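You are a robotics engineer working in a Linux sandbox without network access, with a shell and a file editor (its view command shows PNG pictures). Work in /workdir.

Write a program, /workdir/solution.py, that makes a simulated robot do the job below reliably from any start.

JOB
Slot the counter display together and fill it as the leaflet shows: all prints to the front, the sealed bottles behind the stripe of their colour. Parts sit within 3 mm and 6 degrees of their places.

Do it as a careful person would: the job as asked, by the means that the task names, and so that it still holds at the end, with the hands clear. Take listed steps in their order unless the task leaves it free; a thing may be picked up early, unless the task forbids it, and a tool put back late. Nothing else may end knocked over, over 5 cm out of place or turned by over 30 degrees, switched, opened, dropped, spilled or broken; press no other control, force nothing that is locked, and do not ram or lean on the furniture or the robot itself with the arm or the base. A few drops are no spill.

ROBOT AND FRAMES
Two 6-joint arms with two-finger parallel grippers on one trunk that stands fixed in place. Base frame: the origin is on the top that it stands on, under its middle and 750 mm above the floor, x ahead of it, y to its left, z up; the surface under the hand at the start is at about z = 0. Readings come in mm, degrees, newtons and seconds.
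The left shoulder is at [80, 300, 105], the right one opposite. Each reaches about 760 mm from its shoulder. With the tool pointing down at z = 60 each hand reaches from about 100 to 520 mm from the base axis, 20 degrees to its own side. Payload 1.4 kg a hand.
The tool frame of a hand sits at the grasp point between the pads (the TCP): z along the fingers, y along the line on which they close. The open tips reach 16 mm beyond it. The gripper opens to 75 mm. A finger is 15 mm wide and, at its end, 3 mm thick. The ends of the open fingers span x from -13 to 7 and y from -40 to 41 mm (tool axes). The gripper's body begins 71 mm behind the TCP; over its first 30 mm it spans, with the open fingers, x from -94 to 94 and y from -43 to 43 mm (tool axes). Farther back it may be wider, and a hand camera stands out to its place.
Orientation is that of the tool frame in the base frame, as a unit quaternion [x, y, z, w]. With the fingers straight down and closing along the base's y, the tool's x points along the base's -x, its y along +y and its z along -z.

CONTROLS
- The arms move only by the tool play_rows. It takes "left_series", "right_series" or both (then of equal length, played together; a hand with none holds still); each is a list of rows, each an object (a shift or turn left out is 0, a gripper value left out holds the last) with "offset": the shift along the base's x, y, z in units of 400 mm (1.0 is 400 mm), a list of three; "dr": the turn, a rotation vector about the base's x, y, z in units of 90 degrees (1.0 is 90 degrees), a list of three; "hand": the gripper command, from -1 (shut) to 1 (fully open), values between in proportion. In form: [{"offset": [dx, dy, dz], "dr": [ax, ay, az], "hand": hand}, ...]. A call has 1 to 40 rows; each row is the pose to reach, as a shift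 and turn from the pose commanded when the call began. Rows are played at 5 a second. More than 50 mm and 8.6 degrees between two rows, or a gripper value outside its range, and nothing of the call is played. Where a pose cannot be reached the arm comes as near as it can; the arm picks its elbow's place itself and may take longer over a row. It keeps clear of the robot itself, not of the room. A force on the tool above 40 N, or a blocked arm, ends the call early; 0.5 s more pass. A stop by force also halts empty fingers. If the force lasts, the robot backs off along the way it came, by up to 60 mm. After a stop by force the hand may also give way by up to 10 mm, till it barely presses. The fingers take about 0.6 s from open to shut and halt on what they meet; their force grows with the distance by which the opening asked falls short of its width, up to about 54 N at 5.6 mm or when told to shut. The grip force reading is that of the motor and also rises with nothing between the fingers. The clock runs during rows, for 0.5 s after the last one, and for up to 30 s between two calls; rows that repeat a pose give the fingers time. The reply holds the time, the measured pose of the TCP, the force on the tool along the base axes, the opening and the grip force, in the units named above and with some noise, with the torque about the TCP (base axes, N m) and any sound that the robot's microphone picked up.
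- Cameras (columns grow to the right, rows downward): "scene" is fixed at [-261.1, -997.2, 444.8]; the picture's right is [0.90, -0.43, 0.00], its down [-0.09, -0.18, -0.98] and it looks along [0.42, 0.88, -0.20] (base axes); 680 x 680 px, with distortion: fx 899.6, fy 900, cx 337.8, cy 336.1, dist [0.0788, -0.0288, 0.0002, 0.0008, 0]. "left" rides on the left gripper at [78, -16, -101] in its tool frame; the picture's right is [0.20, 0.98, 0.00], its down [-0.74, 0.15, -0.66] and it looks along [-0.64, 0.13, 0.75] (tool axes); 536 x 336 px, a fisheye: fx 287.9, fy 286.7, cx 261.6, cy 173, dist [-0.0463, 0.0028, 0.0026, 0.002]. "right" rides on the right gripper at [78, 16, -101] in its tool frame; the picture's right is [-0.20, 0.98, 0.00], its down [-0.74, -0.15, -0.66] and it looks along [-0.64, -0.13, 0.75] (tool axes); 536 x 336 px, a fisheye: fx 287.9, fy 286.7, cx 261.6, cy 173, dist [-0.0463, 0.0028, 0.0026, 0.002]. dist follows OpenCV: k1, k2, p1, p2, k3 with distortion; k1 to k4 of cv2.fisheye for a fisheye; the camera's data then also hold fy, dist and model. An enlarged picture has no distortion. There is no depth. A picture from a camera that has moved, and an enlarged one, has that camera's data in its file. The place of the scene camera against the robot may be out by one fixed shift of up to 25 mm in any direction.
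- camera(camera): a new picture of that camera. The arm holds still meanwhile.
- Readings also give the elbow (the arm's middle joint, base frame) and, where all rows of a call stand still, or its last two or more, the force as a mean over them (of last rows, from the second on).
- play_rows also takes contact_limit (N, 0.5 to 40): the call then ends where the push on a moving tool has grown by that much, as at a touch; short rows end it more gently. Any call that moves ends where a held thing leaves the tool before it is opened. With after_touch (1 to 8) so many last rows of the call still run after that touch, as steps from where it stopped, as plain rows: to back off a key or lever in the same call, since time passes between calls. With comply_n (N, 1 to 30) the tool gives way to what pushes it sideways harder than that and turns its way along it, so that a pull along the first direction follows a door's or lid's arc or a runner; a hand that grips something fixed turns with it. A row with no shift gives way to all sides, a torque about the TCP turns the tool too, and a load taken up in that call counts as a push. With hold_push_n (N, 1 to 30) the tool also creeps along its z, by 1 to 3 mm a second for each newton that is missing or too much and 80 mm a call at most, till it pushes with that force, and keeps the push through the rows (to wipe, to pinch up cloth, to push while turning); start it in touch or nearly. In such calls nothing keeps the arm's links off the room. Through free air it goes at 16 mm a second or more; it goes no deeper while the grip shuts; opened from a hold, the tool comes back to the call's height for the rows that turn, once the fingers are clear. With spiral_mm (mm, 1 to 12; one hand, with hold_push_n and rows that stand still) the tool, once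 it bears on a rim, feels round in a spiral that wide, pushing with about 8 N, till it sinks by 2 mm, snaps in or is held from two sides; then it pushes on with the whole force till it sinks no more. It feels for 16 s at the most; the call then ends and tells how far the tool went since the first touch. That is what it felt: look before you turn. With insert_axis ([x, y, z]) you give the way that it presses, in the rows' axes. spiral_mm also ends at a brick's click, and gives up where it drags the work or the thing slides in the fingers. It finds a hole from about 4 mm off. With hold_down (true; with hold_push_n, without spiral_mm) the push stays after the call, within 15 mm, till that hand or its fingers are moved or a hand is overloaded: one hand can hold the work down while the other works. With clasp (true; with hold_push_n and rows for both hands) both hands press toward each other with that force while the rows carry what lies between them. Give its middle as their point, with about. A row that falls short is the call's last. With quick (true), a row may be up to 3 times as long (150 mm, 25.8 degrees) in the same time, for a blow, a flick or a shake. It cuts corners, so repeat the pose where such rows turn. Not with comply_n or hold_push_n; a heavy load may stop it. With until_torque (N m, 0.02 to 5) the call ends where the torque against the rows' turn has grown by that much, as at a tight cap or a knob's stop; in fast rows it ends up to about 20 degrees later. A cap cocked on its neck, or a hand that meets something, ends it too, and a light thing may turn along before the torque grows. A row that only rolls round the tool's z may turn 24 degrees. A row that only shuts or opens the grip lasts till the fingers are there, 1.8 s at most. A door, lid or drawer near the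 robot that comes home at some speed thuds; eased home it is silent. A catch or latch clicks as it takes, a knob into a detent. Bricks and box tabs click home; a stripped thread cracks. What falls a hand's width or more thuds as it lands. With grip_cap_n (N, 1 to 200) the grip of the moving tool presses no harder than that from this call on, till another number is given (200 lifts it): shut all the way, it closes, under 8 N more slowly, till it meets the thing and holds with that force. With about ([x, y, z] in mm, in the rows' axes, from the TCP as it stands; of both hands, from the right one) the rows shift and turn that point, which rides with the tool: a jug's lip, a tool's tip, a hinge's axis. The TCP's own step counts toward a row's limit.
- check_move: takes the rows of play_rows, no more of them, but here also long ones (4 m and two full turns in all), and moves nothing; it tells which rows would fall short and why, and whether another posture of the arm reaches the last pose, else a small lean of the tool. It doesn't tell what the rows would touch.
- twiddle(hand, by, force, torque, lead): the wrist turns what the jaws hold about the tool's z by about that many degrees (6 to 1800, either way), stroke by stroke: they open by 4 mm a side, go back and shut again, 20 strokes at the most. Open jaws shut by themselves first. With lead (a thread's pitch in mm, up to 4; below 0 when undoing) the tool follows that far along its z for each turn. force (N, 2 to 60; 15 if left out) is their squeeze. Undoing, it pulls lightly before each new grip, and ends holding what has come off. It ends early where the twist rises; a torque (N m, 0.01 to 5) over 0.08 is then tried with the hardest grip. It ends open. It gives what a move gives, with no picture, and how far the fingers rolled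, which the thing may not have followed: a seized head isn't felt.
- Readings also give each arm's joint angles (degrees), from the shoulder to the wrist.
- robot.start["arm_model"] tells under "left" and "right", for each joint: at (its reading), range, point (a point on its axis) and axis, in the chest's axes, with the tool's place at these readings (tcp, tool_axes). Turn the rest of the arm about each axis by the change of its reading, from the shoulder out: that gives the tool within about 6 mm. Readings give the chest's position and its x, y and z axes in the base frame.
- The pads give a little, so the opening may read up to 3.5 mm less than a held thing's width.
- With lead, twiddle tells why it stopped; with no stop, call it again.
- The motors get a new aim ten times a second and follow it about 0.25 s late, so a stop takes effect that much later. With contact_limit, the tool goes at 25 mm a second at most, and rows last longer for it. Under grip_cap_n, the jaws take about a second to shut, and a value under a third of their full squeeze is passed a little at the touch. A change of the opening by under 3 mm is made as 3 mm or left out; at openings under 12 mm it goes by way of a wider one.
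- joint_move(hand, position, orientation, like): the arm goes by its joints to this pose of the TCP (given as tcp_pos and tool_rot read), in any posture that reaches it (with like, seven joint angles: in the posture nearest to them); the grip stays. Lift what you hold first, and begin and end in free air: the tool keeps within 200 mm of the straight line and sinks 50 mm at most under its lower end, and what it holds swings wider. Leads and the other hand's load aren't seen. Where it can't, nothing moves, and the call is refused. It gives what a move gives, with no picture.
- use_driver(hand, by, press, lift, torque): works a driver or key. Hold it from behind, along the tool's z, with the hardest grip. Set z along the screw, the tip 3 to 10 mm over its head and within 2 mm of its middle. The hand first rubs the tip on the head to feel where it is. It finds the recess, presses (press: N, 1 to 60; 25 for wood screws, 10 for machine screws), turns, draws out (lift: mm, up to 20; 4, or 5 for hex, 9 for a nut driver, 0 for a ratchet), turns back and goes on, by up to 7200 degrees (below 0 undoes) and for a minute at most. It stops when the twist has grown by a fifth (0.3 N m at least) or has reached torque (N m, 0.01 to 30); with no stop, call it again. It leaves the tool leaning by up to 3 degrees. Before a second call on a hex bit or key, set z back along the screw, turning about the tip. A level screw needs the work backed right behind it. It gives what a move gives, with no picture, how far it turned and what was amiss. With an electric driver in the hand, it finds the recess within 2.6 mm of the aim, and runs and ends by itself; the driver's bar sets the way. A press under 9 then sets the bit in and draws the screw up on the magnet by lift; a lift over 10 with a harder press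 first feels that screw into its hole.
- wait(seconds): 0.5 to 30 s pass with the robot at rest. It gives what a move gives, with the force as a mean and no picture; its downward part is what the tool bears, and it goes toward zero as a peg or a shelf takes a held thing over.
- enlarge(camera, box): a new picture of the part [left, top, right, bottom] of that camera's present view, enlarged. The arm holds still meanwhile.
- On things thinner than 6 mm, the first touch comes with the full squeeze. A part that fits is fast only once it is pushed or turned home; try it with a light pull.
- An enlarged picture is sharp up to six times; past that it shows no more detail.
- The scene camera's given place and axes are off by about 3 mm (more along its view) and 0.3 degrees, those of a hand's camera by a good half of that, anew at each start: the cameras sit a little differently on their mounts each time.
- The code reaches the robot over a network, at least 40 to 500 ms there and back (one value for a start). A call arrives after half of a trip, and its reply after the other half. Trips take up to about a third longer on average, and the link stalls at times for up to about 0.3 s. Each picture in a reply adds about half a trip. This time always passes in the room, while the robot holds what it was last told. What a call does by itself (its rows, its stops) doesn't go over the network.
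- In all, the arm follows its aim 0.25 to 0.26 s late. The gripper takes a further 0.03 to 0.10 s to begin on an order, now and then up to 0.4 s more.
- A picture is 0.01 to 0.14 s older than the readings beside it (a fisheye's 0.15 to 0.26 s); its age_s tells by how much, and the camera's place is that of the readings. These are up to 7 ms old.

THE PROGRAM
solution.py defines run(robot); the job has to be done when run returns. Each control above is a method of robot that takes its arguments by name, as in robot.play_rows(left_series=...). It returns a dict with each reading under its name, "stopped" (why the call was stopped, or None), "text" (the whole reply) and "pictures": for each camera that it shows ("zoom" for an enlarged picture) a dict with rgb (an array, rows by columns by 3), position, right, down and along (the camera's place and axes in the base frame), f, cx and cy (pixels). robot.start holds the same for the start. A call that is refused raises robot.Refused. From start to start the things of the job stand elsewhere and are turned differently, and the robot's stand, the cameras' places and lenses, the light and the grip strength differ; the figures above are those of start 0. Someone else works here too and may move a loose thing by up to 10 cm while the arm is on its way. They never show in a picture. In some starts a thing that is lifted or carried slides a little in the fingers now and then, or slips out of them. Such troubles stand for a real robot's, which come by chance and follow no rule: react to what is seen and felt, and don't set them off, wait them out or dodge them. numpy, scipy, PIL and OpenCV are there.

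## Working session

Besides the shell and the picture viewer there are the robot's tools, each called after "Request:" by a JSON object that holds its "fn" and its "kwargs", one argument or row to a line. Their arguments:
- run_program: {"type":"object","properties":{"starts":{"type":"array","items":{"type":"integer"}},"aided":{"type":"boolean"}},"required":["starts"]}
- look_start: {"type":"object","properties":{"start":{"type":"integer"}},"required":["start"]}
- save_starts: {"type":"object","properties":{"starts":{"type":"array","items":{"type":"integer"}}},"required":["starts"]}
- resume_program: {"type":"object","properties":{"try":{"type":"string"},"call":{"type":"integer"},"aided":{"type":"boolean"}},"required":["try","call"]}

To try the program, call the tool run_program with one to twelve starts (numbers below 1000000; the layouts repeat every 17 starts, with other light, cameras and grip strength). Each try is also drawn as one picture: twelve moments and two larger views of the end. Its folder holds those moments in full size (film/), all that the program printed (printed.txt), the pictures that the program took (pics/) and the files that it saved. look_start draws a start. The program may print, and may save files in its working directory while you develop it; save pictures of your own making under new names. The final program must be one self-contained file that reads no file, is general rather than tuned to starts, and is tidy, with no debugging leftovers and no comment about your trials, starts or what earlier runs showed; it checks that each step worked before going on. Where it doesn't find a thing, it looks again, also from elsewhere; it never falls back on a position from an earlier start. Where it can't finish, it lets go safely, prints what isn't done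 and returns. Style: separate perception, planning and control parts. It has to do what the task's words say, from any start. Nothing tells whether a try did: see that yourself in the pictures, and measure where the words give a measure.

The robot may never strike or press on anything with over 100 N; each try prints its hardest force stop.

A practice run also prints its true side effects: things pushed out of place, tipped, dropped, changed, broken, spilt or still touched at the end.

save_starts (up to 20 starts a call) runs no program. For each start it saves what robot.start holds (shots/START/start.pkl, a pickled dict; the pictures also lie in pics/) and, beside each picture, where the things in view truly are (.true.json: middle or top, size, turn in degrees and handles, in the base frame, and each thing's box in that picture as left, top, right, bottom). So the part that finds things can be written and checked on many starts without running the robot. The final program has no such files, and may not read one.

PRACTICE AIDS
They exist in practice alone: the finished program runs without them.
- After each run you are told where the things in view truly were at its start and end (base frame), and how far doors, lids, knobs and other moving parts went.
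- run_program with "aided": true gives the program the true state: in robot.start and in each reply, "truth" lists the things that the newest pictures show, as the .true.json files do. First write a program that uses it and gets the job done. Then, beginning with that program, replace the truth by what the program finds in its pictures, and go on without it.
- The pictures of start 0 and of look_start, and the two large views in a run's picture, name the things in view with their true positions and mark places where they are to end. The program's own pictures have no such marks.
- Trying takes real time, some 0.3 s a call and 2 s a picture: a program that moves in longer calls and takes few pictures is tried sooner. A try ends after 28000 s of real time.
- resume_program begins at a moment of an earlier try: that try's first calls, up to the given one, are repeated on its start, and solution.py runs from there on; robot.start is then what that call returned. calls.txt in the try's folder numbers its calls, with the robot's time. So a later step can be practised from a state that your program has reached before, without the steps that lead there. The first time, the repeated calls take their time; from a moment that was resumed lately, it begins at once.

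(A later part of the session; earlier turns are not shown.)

```bash
cd /workdir; wc -l src/*.py; cat build.sh; cat src/6b_plans.py
```

```text
  179 src/1_geom.py
  204 src/2_things.py
   68 src/3_view.py
  188 src/4_edges.py
   83 src/4b_bottles.py
  242 src/5_scene.py
  117 src/6a_kin.py
  175 src/6b_plans.py
  183 src/7_arm.py
  421 src/8_job.py
 1860 total
#!/bin/sh
# build.sh final | build.sh [STOP [RUN STEP]]
cd /workdir; cat src/*.py > solution.py
if [ "$1" != final ]; then
  echo "STOP = ${1:-None}" >> solution.py
  [ -n "$2" ] && python3 -c "
import base64,pickle,glob,sys
f=sorted(glob.glob('runs/$2/ck$3.pkl'))[-1]; b=open(f,'rb').read()
print('RESUME =',base64.b64encode(b)); print(f,'call',pickle.loads(b)['call'],file=sys.stderr)" >> solution.py
  echo "$EXTRA" >> solution.py; cat dev/hooks.py >> solution.py
fi
python3 -m py_compile solution.py


SAFE_HEIGHT = 170.0      # the open fingers pass over the bottles at this height

# Where the hands look from, given from the base (left hand) and from the rack (right hand).
LEFT_STATIONS = [tool_pose((35, -110, 150), -90, 15), tool_pose((5, -50, 150), -80),
                 tool_pose((35, -10, 170), 0, 25), tool_pose((5, 55, 145))]
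RIGHT_STATIONS = [tool_pose((-40, -110, 175), 60, 10), tool_pose((-70, -50, 165), 20, 10),
                  tool_pose((-20, -60, 150), 90, 15), tool_pose((60, -120, 170), 90, 40)]

SEARCH_STATIONS = [tool_pose((290, 215, SAFE_HEIGHT)), tool_pose((290, 90, 215), -30, 15),
                   tool_pose((260, 320, SAFE_HEIGHT), 0, 10), tool_pose((380, 230, SAFE_HEIGHT), -50, 10)]
HIGH_SEARCH_STATIONS = [tool_pose((290, 420, 270), -60), tool_pose((290, 120, 270), 30), tool_pose((170, 120, 270))]


# The places, from a part's seat, over a slot's mouth and inside it; for each try, a shift along the part;
# and whether the part, let go on the slot's rim, would stand there by itself.
Gate = namedtuple("Gate", "over inside sways stands", defaults=[(0,) * 6, False])


def gate(height, attitude=np.eye(4), depth=10):
    """The gate of a slot whose mouth is at that height."""
    return Gate(shift(z=height + 3.5) @ attitude, shift(z=height - depth) @ attitude)


def left_corner_first(inward):
    """The sign tilted in its own plane about its left corner, which is set a little toward the middle.

    It leans back a little, so that it clears the side boards.
    """
    return shift(inward - 64.5) @ pose(turn(-X) @ turn(-Y * 6)) @ shift(64.5)


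# How a part goes in: the tool's pose on it, the places (from its seat) that it passes on its way down,
# the slots that it has to enter, its play once it is in, the tool's way off it, how closely it is aimed,
# and its pose on the seat as it is let go.
Plan = namedtuple("Plan", "grasp way gates play away within home", defaults=[shift(z=30), 0.8, np.eye(4)])
SIDE_PLAN = Plan(tool_pose((-4, 0, 58), 0, 20), [shift(z=52)], [gate(40)], (0.4, 0.4, 0.3, 0.8, 0.3, 0.4))
CROSSING = gate(25)._replace(sways=(0, -3, 1, -3, 4, -1))     # the long divider may lean either way
SHORT_PLAN = Plan(tool_pose((-26, 0, 44), 0, 15), [shift(z=62)], [gate(50), CROSSING, gate(8)._replace(stands=True)],
                  (0.4, 0.4, 0.3, 1.5, 0.5, 0.4))
PLANS = {
    "left side board": SIDE_PLAN,
    "right side board": SIDE_PLAN,
    "long divider": Plan(tool_pose((-5, 0, 43), 0, 10), [flat_pose(0, 0, 20, 85), flat_pose(0, 0, 20, 16)], [gate(8)],
                         (0.4, 0.4, 0.3, 8, 0.3, 0.3)),
    "left short divider": SHORT_PLAN,
    "right short divider": SHORT_PLAN,
    "front board": Plan(tool_pose((-8, 0, 45), 0, 12), [shift(0, -4, 62), shift(0, -4, 46)], [gate(40)],
                        (0.4, 0.4, 0.3, 0.8, 0.3, 0.4)),
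}
FRAME = list(PLANS)
PLANS["sign"] = Plan(tool_pose((40, 0, 160), 180, 70), [shift(0, 14, 62), shift(0, 4, 50) @ left_corner_first(2.7)],
                     [gate(40, left_corner_first(2.7), 13),
                      Gate(shift(z=32) @ left_corner_first(0.6), shift(-0.5, 0, 27))],
                     (0.4, 0.4, 0.3, 1, 0.3, 0.4), shift(0, -60, 20))
LEANING = pose(turn(X * 4.5))        # holding the ticket so, the gripper clears the bottles
PLANS["price ticket"] = Plan(tool_pose((0, 0, 37)), [shift(0, -4, 20) @ LEANING], [gate(8, LEANING)],
                             (1, 0.4, 0.3, 4, 0.3, 0.5), home=LEANING)
BOTTLE_PLAN = Plan(None, [], [gate(72), gate(42)], (1, 1, 0.3, 0.3, 0.3, 1), shift(z=42), 1.2, shift(-1))
SEATED = (4.5, 4, 5.5)               # a part that is seen so near its place lies within the walls of its seat
STRIPE_STATION = tool_pose((-75, 0, 130), 0, 5)
SIGN_STATIONS = [tool_pose((-40, 135, 200), -29, 45), tool_pose((40, 190, 185), -50, 25),
                 tool_pose((137, 170, 175), -84, 10), tool_pose((137, 72, 150), -84, 7)]
WAY_TO_FRONT = [tool_pose((x, y, 175), -90) for x, y in ((135, 130), (-100, 130), (-100, -60))]
BOTTLE_STATIONS = [tool_pose((40, 120, 175), 10, 10), tool_pose((80, 110, 170), 80, 10),
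                   tool_pose((-63, 120, 185), 50, 5)]
MORE_BOTTLE_STATIONS = [tool_pose((120, 20, 175), 10, 15), tool_pose((130, 170, 175), 30, 20),
                        tool_pose((20, 220, 175), 70, 20), tool_pose((-90, 130, 175), 85, 10)]
BOTTLE_GRIP = BOTTLE_HEIGHT - 6      # the height on a bottle at which it is taken
HAND_POINTS = np.hstack([np.mgrid[-20:21:20, -35:36:70, -50:-29:20].reshape(3, -1),         # fingers, body, wrist
                         np.mgrid[-94:95:23.5, -45:46:22.5, -101:-70:30].reshape(3, -1),
                         np.mgrid[-40:81:30, -40:41:40, -191:-130:30].reshape(3, -1)]).T
AXIS_POINTS = np.linspace(0 * Z, BOTTLE_HEIGHT * Z, 9)
BY_COVER = tool_pose((0, 0, 107), 180, 65)     # the ways to take a fallen bottle, the handiest first
BY_BODY = [(flat_pose(0, 0, roll), tool_pose((0, 0, along), 180, lean) @ flat_pose(0, 0, flip))
           for roll in (0, 14, -14) for lean in (90, 75, 105) for along in (40, 20, 54) for flip in (0, 180)]
CARRY_HEIGHT = 158.0                 # a bottle's foot passes over the others at this height


def on_table(thing, z=0.0):
    return flat_pose(*thing.pose[:2, 3], yaw_of(thing.pose), z)


def raised(tool, height=SAFE_HEIGHT):
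    return shift(z=max(height - tool[2, 3], 0)) @ tool


def astride_ticket(back):
    """The tool's pose, from the ticket's seat, with the fingertips on both sides of its top and so far behind it."""
    return shift(0, back, 29) @ pose(turn(X * 9)) @ tool_pose((0, 0, 13))


def bottle_grasp(kinematics, bottle, base):
    """The tool's pose on a bottle with which the arm best reaches both it and, with its print in front, its seat."""
    def cost(heading, lean, flip):
        grasp = tool_pose((0, 0, BOTTLE_GRIP), heading, lean)
        stands = flat_pose(*bottle.pose[:2, 3], yaw_of(bottle.pose) + flip, bottle.pose[2, 3])
        goals = (shift(z=12) @ stands @ grasp, shift(z=60) @ base @ bottle.seat @ grasp)
        return sum(hindrance(kinematics, goal, base) for goal in goals) + abs(heading) / 40 + lean / 30

    options = [(heading, lean, flip) for heading in (-40, -20, 0, 20, 40) for lean in (8, 18) for flip in (0, 180)
               if abs(wrap(yaw_of(bottle.pose) + flip + heading - bearing(kinematics, bottle.waist))) < 105]
    heading, lean, flip = min(options, key=lambda option: cost(*option))
    return tool_pose((0, 0, BOTTLE_GRIP), heading, lean), flip


def bearing(kinematics, point):
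    """The heading from an arm's shoulder to a point."""
    x, y = point[:2] - kinematics.points[0, :2]
    return np.degrees(np.arctan2(y, x))


def overhead(kinematics, point, back=0.0, height=190.0):
    """The tool's pose over a point, or so far short of it, with the wrist unturned."""
    return flat_pose(*point[:2], bearing(kinematics, point)) @ tool_pose((-back, 0, height))


def clearance(points, bottles):
    """How far the points keep from the axes of the bottles."""
    axes = [apply(bottle.pose, AXIS_POINTS) for bottle in bottles]
    return min((np.linalg.norm(points[:, None] - axis, axis=2).min() for axis in axes), default=np.inf)


def hindrance(kinematics, tool, base, bottles=()):
    """How far the arm misses a pose, and how far it reaches into the room of something else.

    The room is that of the display, the leaflet behind it, the wall to its left, the table and the bottles.
    """
    miss, wrist = kinematics.reach(tool)
    points = apply(tool, HAND_POINTS)
    x, y, z = apply(inverse(base), np.vstack([points, wrist + 35 * Y, wrist + 75 * X])).T
    display, leaflet = np.min([75 - np.abs(x), 88 - np.abs(y), 150 - z], axis=0), np.minimum(x - 220 - 0.3 * z, 135 - y)
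    return miss + max(np.max([display, leaflet, y - 350, 20 - z]), 30 - clearance(points, bottles), 0)


def amid(places):
    """The middle of the places that lie close together."""
    distances = np.linalg.norm(places - np.mean(places, axis=0), axis=1)
    return np.mean(np.array(places)[distances <= max(100, distances.min())], axis=0)


def righting(kinematics, bottle, base, others, middle):
    """The two moves that stand a fallen bottle up, each with the tool's pose on it, its width there, and its goal.

    It is first laid across the arm near the middle of the tray, so that the hand can get at its cover from the end.
    """
    def cost(grasp, *goals):
        tools = [goal @ grasp @ shift(z=back) for goal in goals for back in (0, -35)]
        return max(hindrance(kinematics, tool, base, others) for tool in tools)

    def laid_and_stood(aside, across):
        place = shift(*middle + aside * X)
        heading = bearing(kinematics, place[:3, 3])
        return place @ lying(heading + across) @ shift(z=15), place @ flat_pose(0, 0, heading + 180)

    def awkwardness(laid, stood):
        return cost(BY_COVER, laid, stood) + max(50 - clearance(apply(laid, AXIS_POINTS), others), 0)

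    options = [laid_and_stood(aside, across) for aside in (0, 25, -25, 50, -50) for across in (-70, -60, -80, -90)]
    laid, stood = handiest(options, lambda option: awkwardness(*option))
    roll, grasp = handiest(BY_BODY, lambda option: cost(option[1], bottle.pose @ option[0], laid))
    if max(cost(grasp, bottle.pose @ roll, laid), awkwardness(laid, stood)) > 20:
        return []
    return [(roll @ grasp, 2 * LABEL_RADIUS, laid @ inverse(roll)), (BY_COVER, Bottle.thickness, stood)]


def handiest(options, cost):
    """The cheapest of the options; of those that cost about the same, the first."""
    return options[np.argmin([cost(option) + 0.1 * k for k, option in enumerate(options)])]


def facing(bottle, grasp):
    """The tool's pose, turned as in that grasp, from which its camera sees the whole of a fallen bottle."""
    return bottle.pose @ grasp @ shift(*apply(inverse(grasp), 60 * Z) - (-25, 0, 115))
```

```bash
cd /workdir; cat src/8_job.py
```

```text
class Job:
    """The leaflet's steps."""

    def __init__(self, robot):
        self.left, self.right = Arm(robot, "left"), Arm(robot, "right")
        self.scene = Scene([self.left.hand, self.right.hand])
        self.base, self.rack, self.boards = self.scene.base, self.scene.rack, self.scene.boards
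        self.free_places = []      # where bottles have been taken from

    def steps(self):
        """The sign is taken up first because it stands in the way of the boards beside it."""
        steps = [("find the base and the rack", self.survey), ("take up the sign", self.take_sign)]
        steps += [("fit the " + name, partial(self.fit_board, self.boards[name])) for name in FRAME]
        steps += [(f"put in bottle {count + 1} of {CELLS}", self.fit_bottle) for count in range(CELLS)]
        return steps + [("fit the sign", self.fit_sign),
                        ("fit the price ticket", partial(self.fit_board, self.boards["price ticket"])),
                        ("stand the price ticket upright", self.right_ticket)]

    # ---- finding the base and the rack

    def survey(self):
        """Finds the base and the rack, and learns the left arm's errors from them."""
        arm = self.left
        for each in (self.left, self.right):
            each.move(raised(each.tool))
        view = self.find([self.base, self.rack])
        self.calibrate(arm, [on_table(self.base) @ station for station in LEFT_STATIONS], view)
        view = arm.look()
        self.scene.update(view, [self.base])
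        self.scene.note_white(view)

    def find(self, missing):
        """Searches from one station after another till the things are found. Returns the last picture."""
        arm = self.left
        for station in HIGH_SEARCH_STATIONS if self.scene.bottles else SEARCH_STATIONS:
            arm.move(raised(arm.tool, station[2, 3]), station, opening=None if arm.load else 75)
            view = arm.look()
            missing = [root for root in missing if not self.scene.find(view, root)]
            if not missing:
                return view
        raise Trouble(f"the {missing[0].name} is not found")

    def calibrate(self, arm, stations, view=None, known=()):
        """Looks at the base and the rack from several stations, and learns the arm's errors from that."""
        sightings, misses = [], []
        for station in [None] * (view is not None) + stations:
            if station is not None:
                arm.move(station, opening=10)
                arm.learn()
                view = arm.look()
            for root in (self.rack, self.base) if known else (self.base, self.rack):
                seen = self.scene.sight(view, root, roughly=len(sightings) < 4)
                if seen is not None:
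                    sightings.append(Sighting(arm.angles, arm.read_camera, root, seen))
                    misses = calibrate(arm.kinematics, sightings, known)
                    arm.locate(view.read_pose)
                    view.pose = arm.camera
        agreeing = [sighting.thing for sighting, miss in zip(sightings, misses) if miss < 8]
        if len(agreeing) < 4 or agreeing.count(self.rack) < 2:
            arm.kinematics.set_errors(0 * arm.kinematics.errors)
            arm.locate(view.read_pose)
            raise Moved(self.rack)

    # ---- bringing a held part into its seat

    def tool_for(self, arm, part, place):
        """The tool's pose that brings a held part to a place given from its seat."""
        return self.base.pose @ part.seat @ place @ inverse(part.pose) @ arm.tool

    def place_of(self, part):
        return inverse(self.base.pose @ part.seat) @ part.pose

    def watch(self, arm, part, close=True):
        """Looks at a held part and the display, with the left hand's camera. Returns how well the display agrees."""
        around = np.vstack([apply(part.pose, part.foot * 1.2), apply(self.base.pose @ part.seat, part.foot * 1.2)])
        around = np.vstack([around + 25 * axis for axis in (X, -X, Y, -Y)])
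        if isinstance(part, Bottle):
            around = np.vstack([around, apply(part.pose, part.shape.corners)])
        agreement = self.scene.note_held(self.left.look(around if close else None), part, close)
        if isinstance(part, Bottle) or arm is self.right:
            arm.lead_with(part)
        return agreement

    def hover(self, arm, part, place, within):
        """Brings a held part to a place by sight."""
        for _ in range(5):
            goal = self.tool_for(arm, part, place)
            arm.move(goal, step=12)
            arm.correct(goal, within, 2)
            self.watch(arm, part)
            miss = np.abs(apply(self.place_of(part), part.foot) - apply(place, part.foot)).max(axis=0)
            if np.all(miss < (1.3 * within, within, 5)):
                return

    def pass_gate(self, arm, part, slot, within):
        """Lowers a held part into a slot. Where it lands on the rim, it starts again from against its slide.

        A part that has tilted in the fingers seems higher than it is, so each try asks for a little less depth.
        """
        bias = np.zeros(2)
        for tried, sway in enumerate(slot.sways):
            aside = shift(*bias + (sway, 0))
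            self.hover(arm, part, aside @ slot.over, within)
            before = self.place_of(part)[:3, 3]
            arm.move(self.tool_for(arm, part, aside @ slot.inside), step=2.5)
            self.watch(arm, part)
            short_by = np.max((apply(self.place_of(part), part.foot) - apply(slot.inside, part.foot))[:, 2])
            if short_by < 7 + 0.3 * tried:
                return
            bias = np.clip(0.3 * (before - self.place_of(part)[:3, 3]), -1.2, 1.2)[:2]
        if not slot.stands:
            arm.move(shift(z=15) @ arm.tool, step=8)
            raise Trouble("it does not enter its slot")

    def lower(self, arm, part, plan):
        """Brings a held part down into its seat. Returns its place there, also where it drops the last of the way."""
        if self.watch(arm, part, close=False) < 0.2 and self.watch(arm, part, close=False) < 0.2:
            raise Moved(self.base)
        for place in plan.way:
            self.hover(arm, part, place, 2.0)
        self.pass_gate(arm, part, plan.gates[0], plan.within)
        try:
            for slot in plan.gates[1:]:
                self.pass_gate(arm, part, slot, plan.within)
            for press in (5, 8, 11):
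                arm.move(self.tool_for(arm, part, shift(z=-press) @ plan.home), step=5)
                self.watch(arm, part)
                if apply(self.place_of(part), part.foot)[:, 2].max() < 2:
                    break
            arm.move(self.tool_for(arm, part, shift(z=-1) @ plan.home))
        except Slipped:
            return shift(z=4)
        return self.place_of(part)

    def sits(self, part, plan):
        """Looks whether a part that was let go sits in its place."""
        for points in (None, apply(part.pose, 1.2 * part.shape.corners)):
            view = self.left.look(points)
            self.scene.refit(view, self.scene.frame(but=part))
            self.scene.best_of(view, [part], [part.seat @ plan.home, part.offset], LET_GO)
            if np.all(np.abs(apply(self.place_of(part), part.foot) - part.foot) < SEATED):
                part.home, part.play = part.seat, np.array(plan.play, float)
                return True
        return False

    def put_in(self, arm, part, plan):
        """Puts a held part into its seat. Where it is then seen not to sit, it is taken again."""
        grasp = inverse(part.offset)
        for tries_left in (2, 1, 0):
            place = self.lower(arm, part, plan)
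            arm.release()
            part.put(self.base, part.seat @ place, LET_GO)
            arm.move(plan.away @ arm.tool, step=12)
            if self.sits(part, plan):
                return
            if not tries_left or not self.grasp(arm, part, part.pose @ grasp):
                raise Stuck("it does not sit in its place")
            arm.move(shift(z=plan.gates[0].over[2, 3] - self.place_of(part)[2, 3]) @ arm.tool, step=7)

    def grasp(self, arm, part, goal, width=None):
        """Goes the last of the way to a part and grips it. Returns whether it is held; if not, the hand goes back."""
        before = arm.tool
        arm.move(goal, step=8)
        arm.correct(goal, 1.2, 2)
        if not arm.grip(part, width or part.thickness):
            arm.move(before, step=12)
        return arm.load is part

    # ---- boards

    def pick(self, arm, board, approach):
        """Takes a board by its faces and draws it up out of the rack."""
        def goal():
            return on_table(board, board.pose[2, 3]) @ PLANS[board.name].grasp

        arm.move(approach @ goal(), opening=24)
        if self.scene.refit(arm.look(), self.scene.on(self.rack), COARSE) < 0.3:
            raise Moved(self.rack)
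        near = moved(goal(), 0.2 * six_of(approach))
        arm.move(near, step=20)
        arm.correct(near, 1.5)
        self.scene.refit(arm.look(), self.scene.on(self.rack))
        held = goal()
        if not self.grasp(arm, board, held):
            arm.move(approach @ held, step=12)
            raise Trouble("the fingers missed it")
        arm.move(shift(z=28) @ held, step=7)

    def fit_board(self, board):
        """The left hand takes a board from the rack, unless it holds it already, and puts it into its seat."""
        arm, plan = self.left, PLANS[board.name]
        if arm.load is None:
            arm.move(raised(arm.tool), raised(on_table(board) @ plan.grasp), opening=24)
            self.pick(arm, board, shift(z=55))
            arm.move(shift(0, 30, 70) @ arm.tool)
        start = self.tool_for(arm, board, plan.way[0])
        lift = shift(z=max(100 - self.place_of(board)[2, 3], 0))
        arm.move(lift @ arm.tool, shift(z=100 - plan.way[0][2, 3]) @ start, shift(z=6) @ start)
        self.put_in(arm, board, plan)

    def take_sign(self):
        """The right hand takes the sign by its edge and holds it aside till its turn comes."""
        arm = self.right
        self.left.move(raised(self.left.tool), on_table(self.base) @ LEFT_STATIONS[-1])
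        self.calibrate(arm, [on_table(self.rack) @ station for station in RIGHT_STATIONS], known=(self.base, self.rack))
        self.pick(arm, self.boards["sign"], shift(y=-60))
        arm.move(shift(0, -150, 5) @ arm.tool, step=20)

    def fit_sign(self):
        """The right hand brings the sign, and the left one watches: first from afar, then from behind the display."""
        arm, sign, plan = self.right, self.boards["sign"], PLANS["sign"]
        if arm.load is None:
            raise Stuck("it is no longer in the hand")
        afar, *way_round = (on_table(self.base) @ station for station in SIGN_STATIONS)
        self.left.move(raised(self.left.tool), afar, opening=2)
        if self.scene.refit(self.left.look(), self.scene.frame(), COARSE) < 0.2:
            raise Moved(self.base)
        waiting, start = arm.tool, shift(10, 0, 12) @ self.tool_for(arm, sign, plan.way[0])
        beside = shift(0, -200, 5) @ start
        arm.move(beside, start, step=25)
        arm.correct(start, 2, 2)
        try:
            self.scene.find_sign(self.left.look())
            self.left.move(*way_round)
            self.put_in(arm, sign, plan)
        except Trouble:
            arm.move(raised(arm.tool, start[2, 3]), start, beside, waiting, step=15)
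            raise
        arm.move(shift(30, -330, 30) @ arm.tool, step=25)
        self.left.move(*(on_table(self.base) @ station for station in WAY_TO_FRONT))

    def right_ticket(self):
        """The ticket has play enough to lean. Where it does, the fingers close loosely about its top to stand it up."""
        arm, ticket, bias = self.left, self.boards["price ticket"], 0.0
        for tried in range(7):
            seat = self.base.pose @ ticket.seat
            arm.move(shift(z=10) @ arm.tool, seat @ shift(0, -28, 25) @ astride_ticket(0), step=10, opening=20)
            view = arm.look(apply(seat, ticket.shape.corners * (2.5, 40, 1)))
            self.scene.refit(view, self.scene.frame(but=ticket))
            lean = self.scene.note_lean(view, ticket)
            if -6 <= lean <= 3:
                arm.move(shift(-20, 0, 100) @ arm.tool)
                return
            bias += 0.7 * np.sign(lean) * (tried > 0)
            goal = self.base.pose @ ticket.seat @ astride_ticket(0.9 * np.sign(lean) + bias) @ inverse(arm.hand.pads)
            arm.move(shift(z=14) @ goal, goal, step=5)
            arm.correct(goal, 0.7, 2)
            for opening in (4.2, 20):
                arm.set_fingers(opening)
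        raise Trouble("it leans")

    # ---- bottles

    def read_stripes(self):
        """Looks at the front board's face."""
        arm = self.left
        for lift in (0, 25):
            arm.move(raised(arm.tool), on_table(self.base, lift) @ STRIPE_STATION, opening=75)
            view = arm.look()
            self.scene.refit(view, self.scene.frame(), COARSE)
            if self.scene.note_stripes(view):
                return
        self.scene.stripes = {}
        raise Trouble("the stripes cannot be read")

    def find_bottles(self, stations):
        arm, views = self.left, []
        for station in stations:
            arm.move(raised(arm.tool), on_table(self.base) @ station, opening=75)
            views.append(arm.look())
        self.scene.note_bottles(views)

    def look_at(self, bottle):
        return self.left.look(apply(bottle.pose, bottle.shape.corners * (1.8, 1.8, 1)))

    def set_down(self, bottle, place):
        """Sets the held bottle down at a place outside the display, and lets go of it."""
        arm = self.left
        arm.move(shift(z=-3) @ place @ inverse(bottle.offset), step=4)
        arm.release()
        bottle.put(None, place, STANDING)
        arm.move(arm.tool @ shift(z=-45), step=12, opening=arm.opening + 10)

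    def move_fallen(self, bottle, grasp, width, place):
        """Takes a fallen bottle, which has that width at the grasp, to a place. Returns whether it could be taken."""
        arm, station = self.left, facing(bottle, grasp)
        arm.move(raised(station, 150), station, opening=width + 30)
        if self.scene.sight_bottle(self.look_at(bottle), bottle) < 0.25:
            return False
        arm.move(bottle.pose @ grasp @ shift(z=-35), step=20, opening=width + 22)
        arm.learn()
        if not self.grasp(arm, bottle, bottle.pose @ grasp, width):
            return False
        over = shift(z=15) @ place @ grasp
        arm.move(raised(arm.tool, 150), overhead(arm.kinematics, place[:3, 3]), raised(over, 150), over, step=20)
        arm.correct(over, 1.5, 2)
        if np.linalg.norm(difference(over, arm.tool)) > 20:
            raise Stuck("a fallen bottle cannot be stood up")
        self.set_down(bottle, place)
        arm.move(raised(arm.tool, 150), overhead(arm.kinematics, bottle.waist, 40))
        return True

    def stand_up(self, bottle):
        """Stands a fallen bottle on the tray. Returns whether that worked."""
        arm = self.left
        arm.move(raised(arm.tool), overhead(arm.kinematics, bottle.waist, 70, SAFE_HEIGHT), opening=75)
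        if not self.free_places or self.scene.sight_bottle(self.look_at(bottle), bottle) < 0.35:
            return False
        others = [other for other in self.scene.loose_bottles() if other is not bottle]
        moves = righting(arm.kinematics, bottle, self.base.pose, others, amid(self.free_places))
        return bool(moves) and all(self.move_fallen(bottle, *move) for move in moves)

    def take_bottle(self, bottle):
        """Takes a standing bottle by its cover from above. Returns whether that worked."""
        arm, scene = self.left, self.scene
        arm.move(raised(arm.tool), overhead(arm.kinematics, bottle.waist, 40, 165) @ pose(turn(Y * -10)), opening=50)
        arm.learn()
        view = self.look_at(bottle)
        if scene.sight_bottle(view, bottle) < 0.4 or not scene.note_print(view, bottle):
            return False
        grasp, flip = bottle_grasp(arm.kinematics, bottle, self.base.pose)
        bottle.offset = bottle.offset @ flat_pose(0, 0, flip)
        for height in (38, 14):
            goal = shift(z=height) @ on_table(bottle, bottle.pose[2, 3]) @ grasp
            arm.move(goal, step=15 if height < 20 else 35, opening=42)
            arm.correct(goal, 2)
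            view = self.look_at(bottle)
            if scene.sight_bottle(view, bottle) < 0.25:
                return False
            scene.note_print(view, bottle)
        place = on_table(bottle, bottle.pose[2, 3])
        if not self.grasp(arm, bottle, place @ grasp):
            return False
        self.free_places.append(place[:3, 3])
        arm.lead_with(bottle)
        arm.move(shift(z=25) @ arm.tool, step=10)
        if scene.follow_bottle(self.look_at(bottle), bottle, COARSE) > 10:
            self.set_down(bottle, place)
            raise Trouble("it slides in the fingers")
        return True

    def fetch_bottle(self):
        """Takes the next bottle. Where none is as it was last seen, it searches again, then from elsewhere."""
        for stations in (None, BOTTLE_STATIONS, BOTTLE_STATIONS, MORE_BOTTLE_STATIONS, MORE_BOTTLE_STATIONS):
            if stations:
                self.find_bottles(stations)
            for bottle in self.scene.loose_bottles():
                if (not bottle.lies or self.stand_up(bottle)) and self.take_bottle(bottle):
                    return
        raise Trouble("no bottle is found that can be taken")

    def fit_bottle(self):
        """Carries a bottle over the others and lowers it into its cell, with its print to the front."""
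        arm = self.left
        if not self.scene.stripes:
            self.read_stripes()
        if arm.load is None:
            self.fetch_bottle()
        bottle = arm.load
        above = [self.tool_for(arm, bottle, shift(z=z)) for z in (CARRY_HEIGHT - TILE_TOP, 112)]
        arm.move(shift(z=CARRY_HEIGHT - bottle.pose[2, 3]) @ arm.tool, *above, step=25)
        self.put_in(arm, bottle, BOTTLE_PLAN)

    # ---- when things go wrong

    def attempt(self, step):
        """Does a step, and starts it again where it fails."""
        for tries_left in (2, 1, 0):
            try:
                return step()
            except Moved as moved_thing:
                if not tries_left:
                    raise
                self.find([moved_thing.thing])
            except Stuck:
                raise
            except Trouble:
                if not tries_left:
                    raise

    def put_back(self, arm):
        """Sets what a hand holds back where it was taken, feeling for its slot."""
        arm.lead_with(arm.load)
        over = shift(z=25) @ arm.taken_at
        height = max(arm.tool[2, 3] + 20, over[2, 3] + (125 if arm is self.left else 25))
        arm.move(*(shift(z=height - tool[2, 3]) @ tool for tool in (arm.tool, over)), step=20)
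        for aside in (0, 1.5, -1.5, 3, -3, 4.5, -4.5):
            arm.move(over @ shift(y=aside), step=20)
            arm.correct(over @ shift(y=aside), 0.8, 3)
            arm.move(arm.taken_at @ shift(y=aside), step=4)
            if np.linalg.norm(difference(arm.tool @ arm.tip, arm.taken_at @ arm.tip)[:3]) < 9:
                break
        arm.release()
        arm.move((shift(z=60) if arm is self.left else shift(0, -150, 20)) @ arm.tool, step=15)

    def stand_down(self):
        """Empties the hands and lifts them clear."""
        for arm in (self.left, self.right):
            try:
                if arm.load is not None:
                    self.put_back(arm)
                arm.move(raised(arm.tool))
            except Trouble as trouble:
                print(f"Could not empty the {arm.side} hand: {trouble}.")


def run(robot):
    """Does the steps in their order. Where one cannot be done, lets go safely and prints what is left."""
    job = Job(robot)
    steps = job.steps()
    for done, (name, step) in enumerate(steps):
        try:
            job.attempt(step)
        except (Trouble, robot.Refused) as trouble:
            print(f"Could not {name}: {trouble}.")
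            job.stand_down()
            print("Not done:", "; ".join(name for name, _ in steps[done:]))
            return
    print("The display is put together and filled.")
```

```bash
cd /workdir; cat src/5_scene.py
```

```text
FINE, COARSE = (1.2, 0.7, 0.4, 0.25, 0.2), (3.0, 2.2, 1.5, 1.0, 0.7, 0.4, 0.25, 0.2)
IN_RACK, STANDING, FALLEN = (2, 0.3, 0.1, 1.5, 0.1, 0.3), (5, 5, 2, 0.5, 0.5, 1), (2, 5, 5, 6, 2, 1)
LET_GO, ROUGHLY = (1.5, 0.7, 1.5, 2, 1.5, 0.7), (20, 20, 20, 5, 5, 5)
WORK_AREA = (170, 460), (-80, 420), (-28, -14, 0, 14, 28)

# The play of a held part about the grip, its play if it has slid, and how much better a slide has to agree.
Hold = namedtuple("Hold", "play slid margin")
BOARD_HOLD = Hold((0.7, 0.25, 0.7, 0.3, 0.4, 0.3), (1, 0.25, 4, 0.3, 3, 0.3), 0.06)
FIRST_HOLD = Hold((0.7, 0.5, 0.7, 0.6, 0.4, 0.6), (1, 0.5, 4, 0.6, 3, 0.6), 0.06)
SIGN_HOLD = Hold((1.5, 1.5, 4, 0.3, 0.5, 0.5), (6, 3, 6, 0.5, 3, 1), 0.1)
BOTTLE_HOLD = Hold((3, 1.5, 3, 1, 1.5, 1), (3, 1.5, 6, 2, 6, 2), 0.06)

# The slides that are tried: each a turn about the grip and a drop.
SHORT_SLIDES = (0, 0), (0, 3), (0, 6), (0, -3), (4, 2), (-4, 2), (8, 0)
LONG_SLIDES = [(angle, drop) for angle in (0, -7, 7) for drop in (0, 10)]
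BOTTLE_SLIDES = [(angle, drop) for angle in (0, -7, 7) for drop in (0, 8, 16, 24)]


def slid(offset, slides):
    """The offsets in the hand to which a part comes by these slides."""
    return [pose(turn(Y * angle)) @ offset @ shift(z=-drop) for angle, drop in slides]


def over_display(point):
    """Whether a point, given from the base, lies over it."""
    return np.abs(point[:2]).max() < 95


def carry_along(part, was, now):
    """Moves a part on its carrier so that it stands against the pose now as it did against the pose was."""
    part.offset = inverse(part.carrier.pose) @ now @ inverse(was) @ part.pose


class Scene:
    """The things of the job, each where it was last seen."""

    def __init__(self, hands):
        self.base, self.rack, self.boards = Thing("base", base_shape()), Thing("rack", rack_shape()), kit()
        self.bottles, self.hands = [], hands
        self.white, self.stripes = np.array(WHITE, float), {}
        for board in self.boards.values():
            board.put(self.rack, board.in_rack, IN_RACK)

    def parts(self):
        return list(self.boards.values()) + self.bottles

    def on(self, carrier):
        """A thing and the parts that it carries."""
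        return [carrier] + [part for part in self.parts() if part.carrier is carrier]

    def frame(self, but=None):
        """The base and the boards on it."""
        return [thing for thing in self.on(self.base) if not isinstance(thing, Bottle) and thing is not but]

    def update(self, view, things, reaches=FINE):
        """Fits the things to a picture. Returns how well they agree with it."""
        others = [thing for thing in self.hands + [self.base, self.rack] + self.parts() if thing not in things]
        for thing in things:
            if thing.carrier is None:
                thing.home = thing.offset
        return fit(view, things, others, reaches)

    def best_of(self, view, things, guesses, play, reaches=FINE):
        """Fits the things from each guess of the first one's offset. Keeps the best fit and returns its agreement."""
        first, before, fits = things[0], [thing.offset for thing in things], []
        for guess in guesses:
            for thing, offset in zip(things, before):
                thing.offset = offset
            first.put(first.carrier, guess, play)
            fits.append((self.update(view, things, reaches), [thing.offset for thing in things]))
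        agreement, offsets = max(fits, key=lambda pair: pair[0])
        for thing, offset in zip(things, offsets):
            thing.offset = offset
        first.home = first.offset
        return agreement

    def refit(self, view, things, reaches=FINE):
        """Fits the base or the rack with parts on it; where they agree badly, from beside its place too."""
        start = things[0].offset
        agreement = self.update(view, things, reaches)
        if agreement < 0.6:
            guesses = [things[0].offset] + [start @ shift(*3 * axis) for axis in (X, -X, Y, -Y)]
            agreement = self.best_of(view, things, guesses, ON_TABLE, reaches)
        return agreement

    def follow(self, view, part, hold, start, trials, reaches):
        """Fits a held part to a picture from its offset start, and tries whether it has slid in the fingers.

        A trial, with its guesses and reaches, is made where the agreement is under its limit. Returns the agreement.
        """
        agreement = self.best_of(view, [part], [start], hold.play, reaches)
        offset = part.offset
        for limit, guesses, reaches in trials:
            if agreement < limit:
                better = self.best_of(view, [part], guesses, hold.slid, reaches)
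                if better > max(agreement + hold.margin, 0.4) and self.over_floor(part):
                    agreement, start, offset = better, part.offset, part.offset
        part.home, part.offset = start, offset
        return agreement

    def over_floor(self, part):
        """Whether a part is clear of what is under it: its seat, or beside the display the table."""
        foot = apply(inverse(self.base.pose) @ part.pose, part.foot)
        return foot[:, 2].min() > part.seat[2, 3] * over_display(foot.mean(axis=0)) - 4

    def follow_bottle(self, view, bottle, reaches):
        """Fits a held bottle to a picture. Returns by how much it has slid down in the fingers."""
        trials = (0.8, [bottle.offset], COARSE), (0.4, slid(bottle.taken, BOTTLE_SLIDES), COARSE)
        self.follow(view, bottle, BOTTLE_HOLD, bottle.offset, trials, reaches)
        self.note_print(view, bottle)
        return (inverse(bottle.offset) @ bottle.taken)[2, 3]

    def note_held(self, view, part, close):
        """Fits the display and a held part to a picture. Returns how well the display agrees."""
        hand, base_was, by_other = part.carrier, self.base.pose, part.carrier is not self.hands[0]
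        reaches = FINE if close and not by_other else COARSE
        agreement = self.refit(view, self.frame(), reaches)
        if by_other:
            carry_along(part, base_was, self.base.pose)
            trials = (0.8, [part.offset], COARSE), (0.25, slid(part.offset, LONG_SLIDES), COARSE)
            self.follow(view, part, SIGN_HOLD, part.offset, trials, reaches)
        elif isinstance(part, Bottle):
            self.follow_bottle(view, part, reaches)
        else:
            start, taken = hand.flatten(part.home), hand.flatten(part.taken)
            trials = (0.85, slid(taken, SHORT_SLIDES) + [start], FINE), (0.25, slid(start, LONG_SLIDES), COARSE)
            hold = FIRST_HOLD if len(hand.planes) < 3 else BOARD_HOLD
            if self.follow(view, part, hold, start, trials * close, reaches) > 0.6 and close:
                hand.note_plane(part.offset)
        return agreement

    def find_sign(self, view):
        """Finds the sign in the other hand, which is known only roughly against the one that looks."""
        sign = self.boards["sign"]
        guesses = [sign.offset @ shift(*by * axis) for axis in (X, Y, Z) for by in (-5, 5)]
        self.best_of(view, [sign], guesses, (8, 8, 8, 2, 2, 2), COARSE)

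    def find(self, view, root, near=False):
        """Searches a picture for the base or the rack: all over, or near its place. Returns whether it was found."""
        before = root.offset
        area = (*(before[:2, 3:] + (-48, 48)), yaw_of(before) + np.array([-6, 6])) if near else WORK_AREA
        guess, score = search(view, self.on(root), [view.hand], *area)
        guesses = [guess] * int(score > 0.3) + [before] * near
        found = bool(guesses) and self.best_of(view, self.on(root), guesses, ROUGHLY, COARSE) > 0.4
        root.put(None, root.offset if found else before, ON_TABLE)
        return found

    def sight(self, view, root, roughly):
        """The pose of the base or the rack before the camera, if the picture shows it near its place."""
        before = root.offset
        found = not roughly and self.best_of(view, self.on(root), [before], ON_TABLE) > 0.5
        if not found:
            root.offset = before
            found = self.find(view, root, near=True)
        seen = inverse(view.pose) @ root.pose
        root.put(None, before, ON_TABLE)
        return seen if found else None

    def note_stripes(self, view):
        """Reads which kind of bottle belongs behind each stripe of the front board. Returns whether that was plain."""
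        placed = inverse(view.pose) @ self.boards["front board"].pose
        spots = np.mgrid[-39.4:40:39.4, -14:15:4, -2:-1, 12:46:4]
        points = np.stack([spots[0] + spots[1], spots[2], spots[3]], -1).reshape(3, -1, 3)
        seen = np.median(hues(view.sample(view.project(apply(placed, points))) * 150 / self.white), axis=1)
        bands = hues([band for band, _ in BOTTLE_COLOURS.values()])
        kinds = [list(BOTTLE_COLOURS)[k] for k in np.argmax(unit(seen) @ unit(bands).T, axis=1)]
        self.stripes = dict(zip(kinds, (PITCH, 0, -PITCH)))
        return len(set(kinds)) == 3 and np.linalg.norm(seen, axis=1).min() > 0.15

    def note_lean(self, view, ticket):
        """Finds and returns by how much the ticket leans to the front: its outline has to cover what is yellow."""
        eye = inverse(view.pose)
        seat = eye @ self.base.pose @ ticket.seat
        points = apply(seat, np.mgrid[-26:26:2.0, -9:9:0.15, ticket.height:ticket.height + 1].reshape(3, -1).T)
        points = points[view.shows(points)]
        behind = trace(unit(points), [(thing.shape, eye @ thing.pose) for thing in self.hands + [self.base]])[0]
        free = np.isfinite(behind) & (behind > np.linalg.norm(points, axis=1))
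        yellow = hues(view.sample(view.project(points)[None])[0] * 150 / self.white)[:, 1] > 0.35

        def match(lean, foot):
            covered = trace(unit(points), [(ticket.shape, seat @ shift(y=foot) @ pose(turn(X * lean)))])[0] < behind
            return np.sum((covered == yellow)[free])

        _, lean, foot = max((match(lean, foot), lean, foot) for lean in np.arange(-12, 12.1, 0.5)
                            for foot in 0.05 * lean + np.array([-0.4, 0, 0.4]))
        ticket.offset = ticket.seat @ shift(y=foot) @ pose(turn(X * lean))
        return lean

    def note_white(self, view):
        """Takes the colour of white things in this light from the base's tiles."""
        tiles = [(x, y, TILE_TOP) for x in (-30, -15, 15, 30) for y in (-PITCH, 0, PITCH)]
        pixels = view.project(apply(inverse(view.pose) @ self.base.pose, tiles))
        self.white = np.median(view.sample(pixels[None])[0], axis=0)

    def loose_spots(self, views, attitudes, xs, ys):
        """The spots outside the display where bottles seem to be."""
        spots = spot_bottles(views, self.white, attitudes, xs, ys)
        return [spot for spot in spots if not over_display(apply(inverse(self.base.pose), spot.place))]

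    def note_bottles(self, views):
        """Replaces the loose bottles with those that the pictures show. Once none stands, fallen ones too."""
        self.bottles[:] = [bottle for bottle in self.bottles if bottle.carrier is not None]
        x, y = self.base.pose[:2, 3]
        area = (x - 180, x + 280), (y - 30, y + 400)
        spots = self.loose_spots(views, [shift(z=3)], *area)
        if not any(spot.score > 0.3 for spot in spots):
            spots += [spot for spot in self.loose_spots(views, LYING, *area) if spot.score > 0.25]
        for spot in sorted(spots, key=lambda spot: -spot.score):
            if spot.score > 0.18 and sum(bottle.kind == spot.kind for bottle in self.bottles) < len(ROWS):
                self.bottles.append(Bottle(spot.kind))
                self.bottles[-1].put(None, shift(*spot.place) @ spot.attitude, STANDING)

    def loose_bottles(self):
        """The loose bottles, each given the next seat behind its stripe: in the seats' order, but fallen ones last."""
        loose = [bottle for bottle in self.bottles if bottle.carrier is None]
        for bottle in loose:
            row = sum(other.kind == bottle.kind and other.carrier is self.base for other in self.bottles)
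            bottle.seat = flat_pose(ROWS[row], self.stripes[bottle.kind], 0, TILE_TOP)
        return sorted(loose, key=lambda bottle: (bottle.lies, -bottle.seat[0, 3], bottle.seat[1, 3]))

    def sight_bottle(self, view, bottle):
        """Finds a loose bottle near its place. Returns how well it agrees with the picture."""
        x, y, _ = bottle.waist
        attitudes, turns, play = [flat_pose(0, 0, yaw_of(bottle.pose), 3)], [0], STANDING
        if bottle.lies:
            attitudes, turns, play = LYING, range(-9, 10, 3), FALLEN
        for spot in self.loose_spots([view], attitudes, (x - 20, x + 20), (y - 20, y + 20)):
            if spot.kind == bottle.kind:
                guesses = [flat_pose(*spot.place[:2], by) @ spot.attitude for by in turns]
                return self.best_of(view, [bottle], guesses, play, COARSE)
        return 0.0

    def note_print(self, view, bottle):
        """Turns a bottle about its axis as its print shows. Returns whether the print could be read."""
        others = [thing for thing in self.hands + self.parts() if thing is not bottle]
        by, doubt = read_print(view, bottle, others)
        read = doubt < (0.35 if bottle.carrier is not None and abs(by) > 8 else 0.65)     # a held one hardly turns
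        if read:
            bottle.home, bottle.offset = bottle.home @ flat_pose(0, 0, by), bottle.offset @ flat_pose(0, 0, by)
        return read
```

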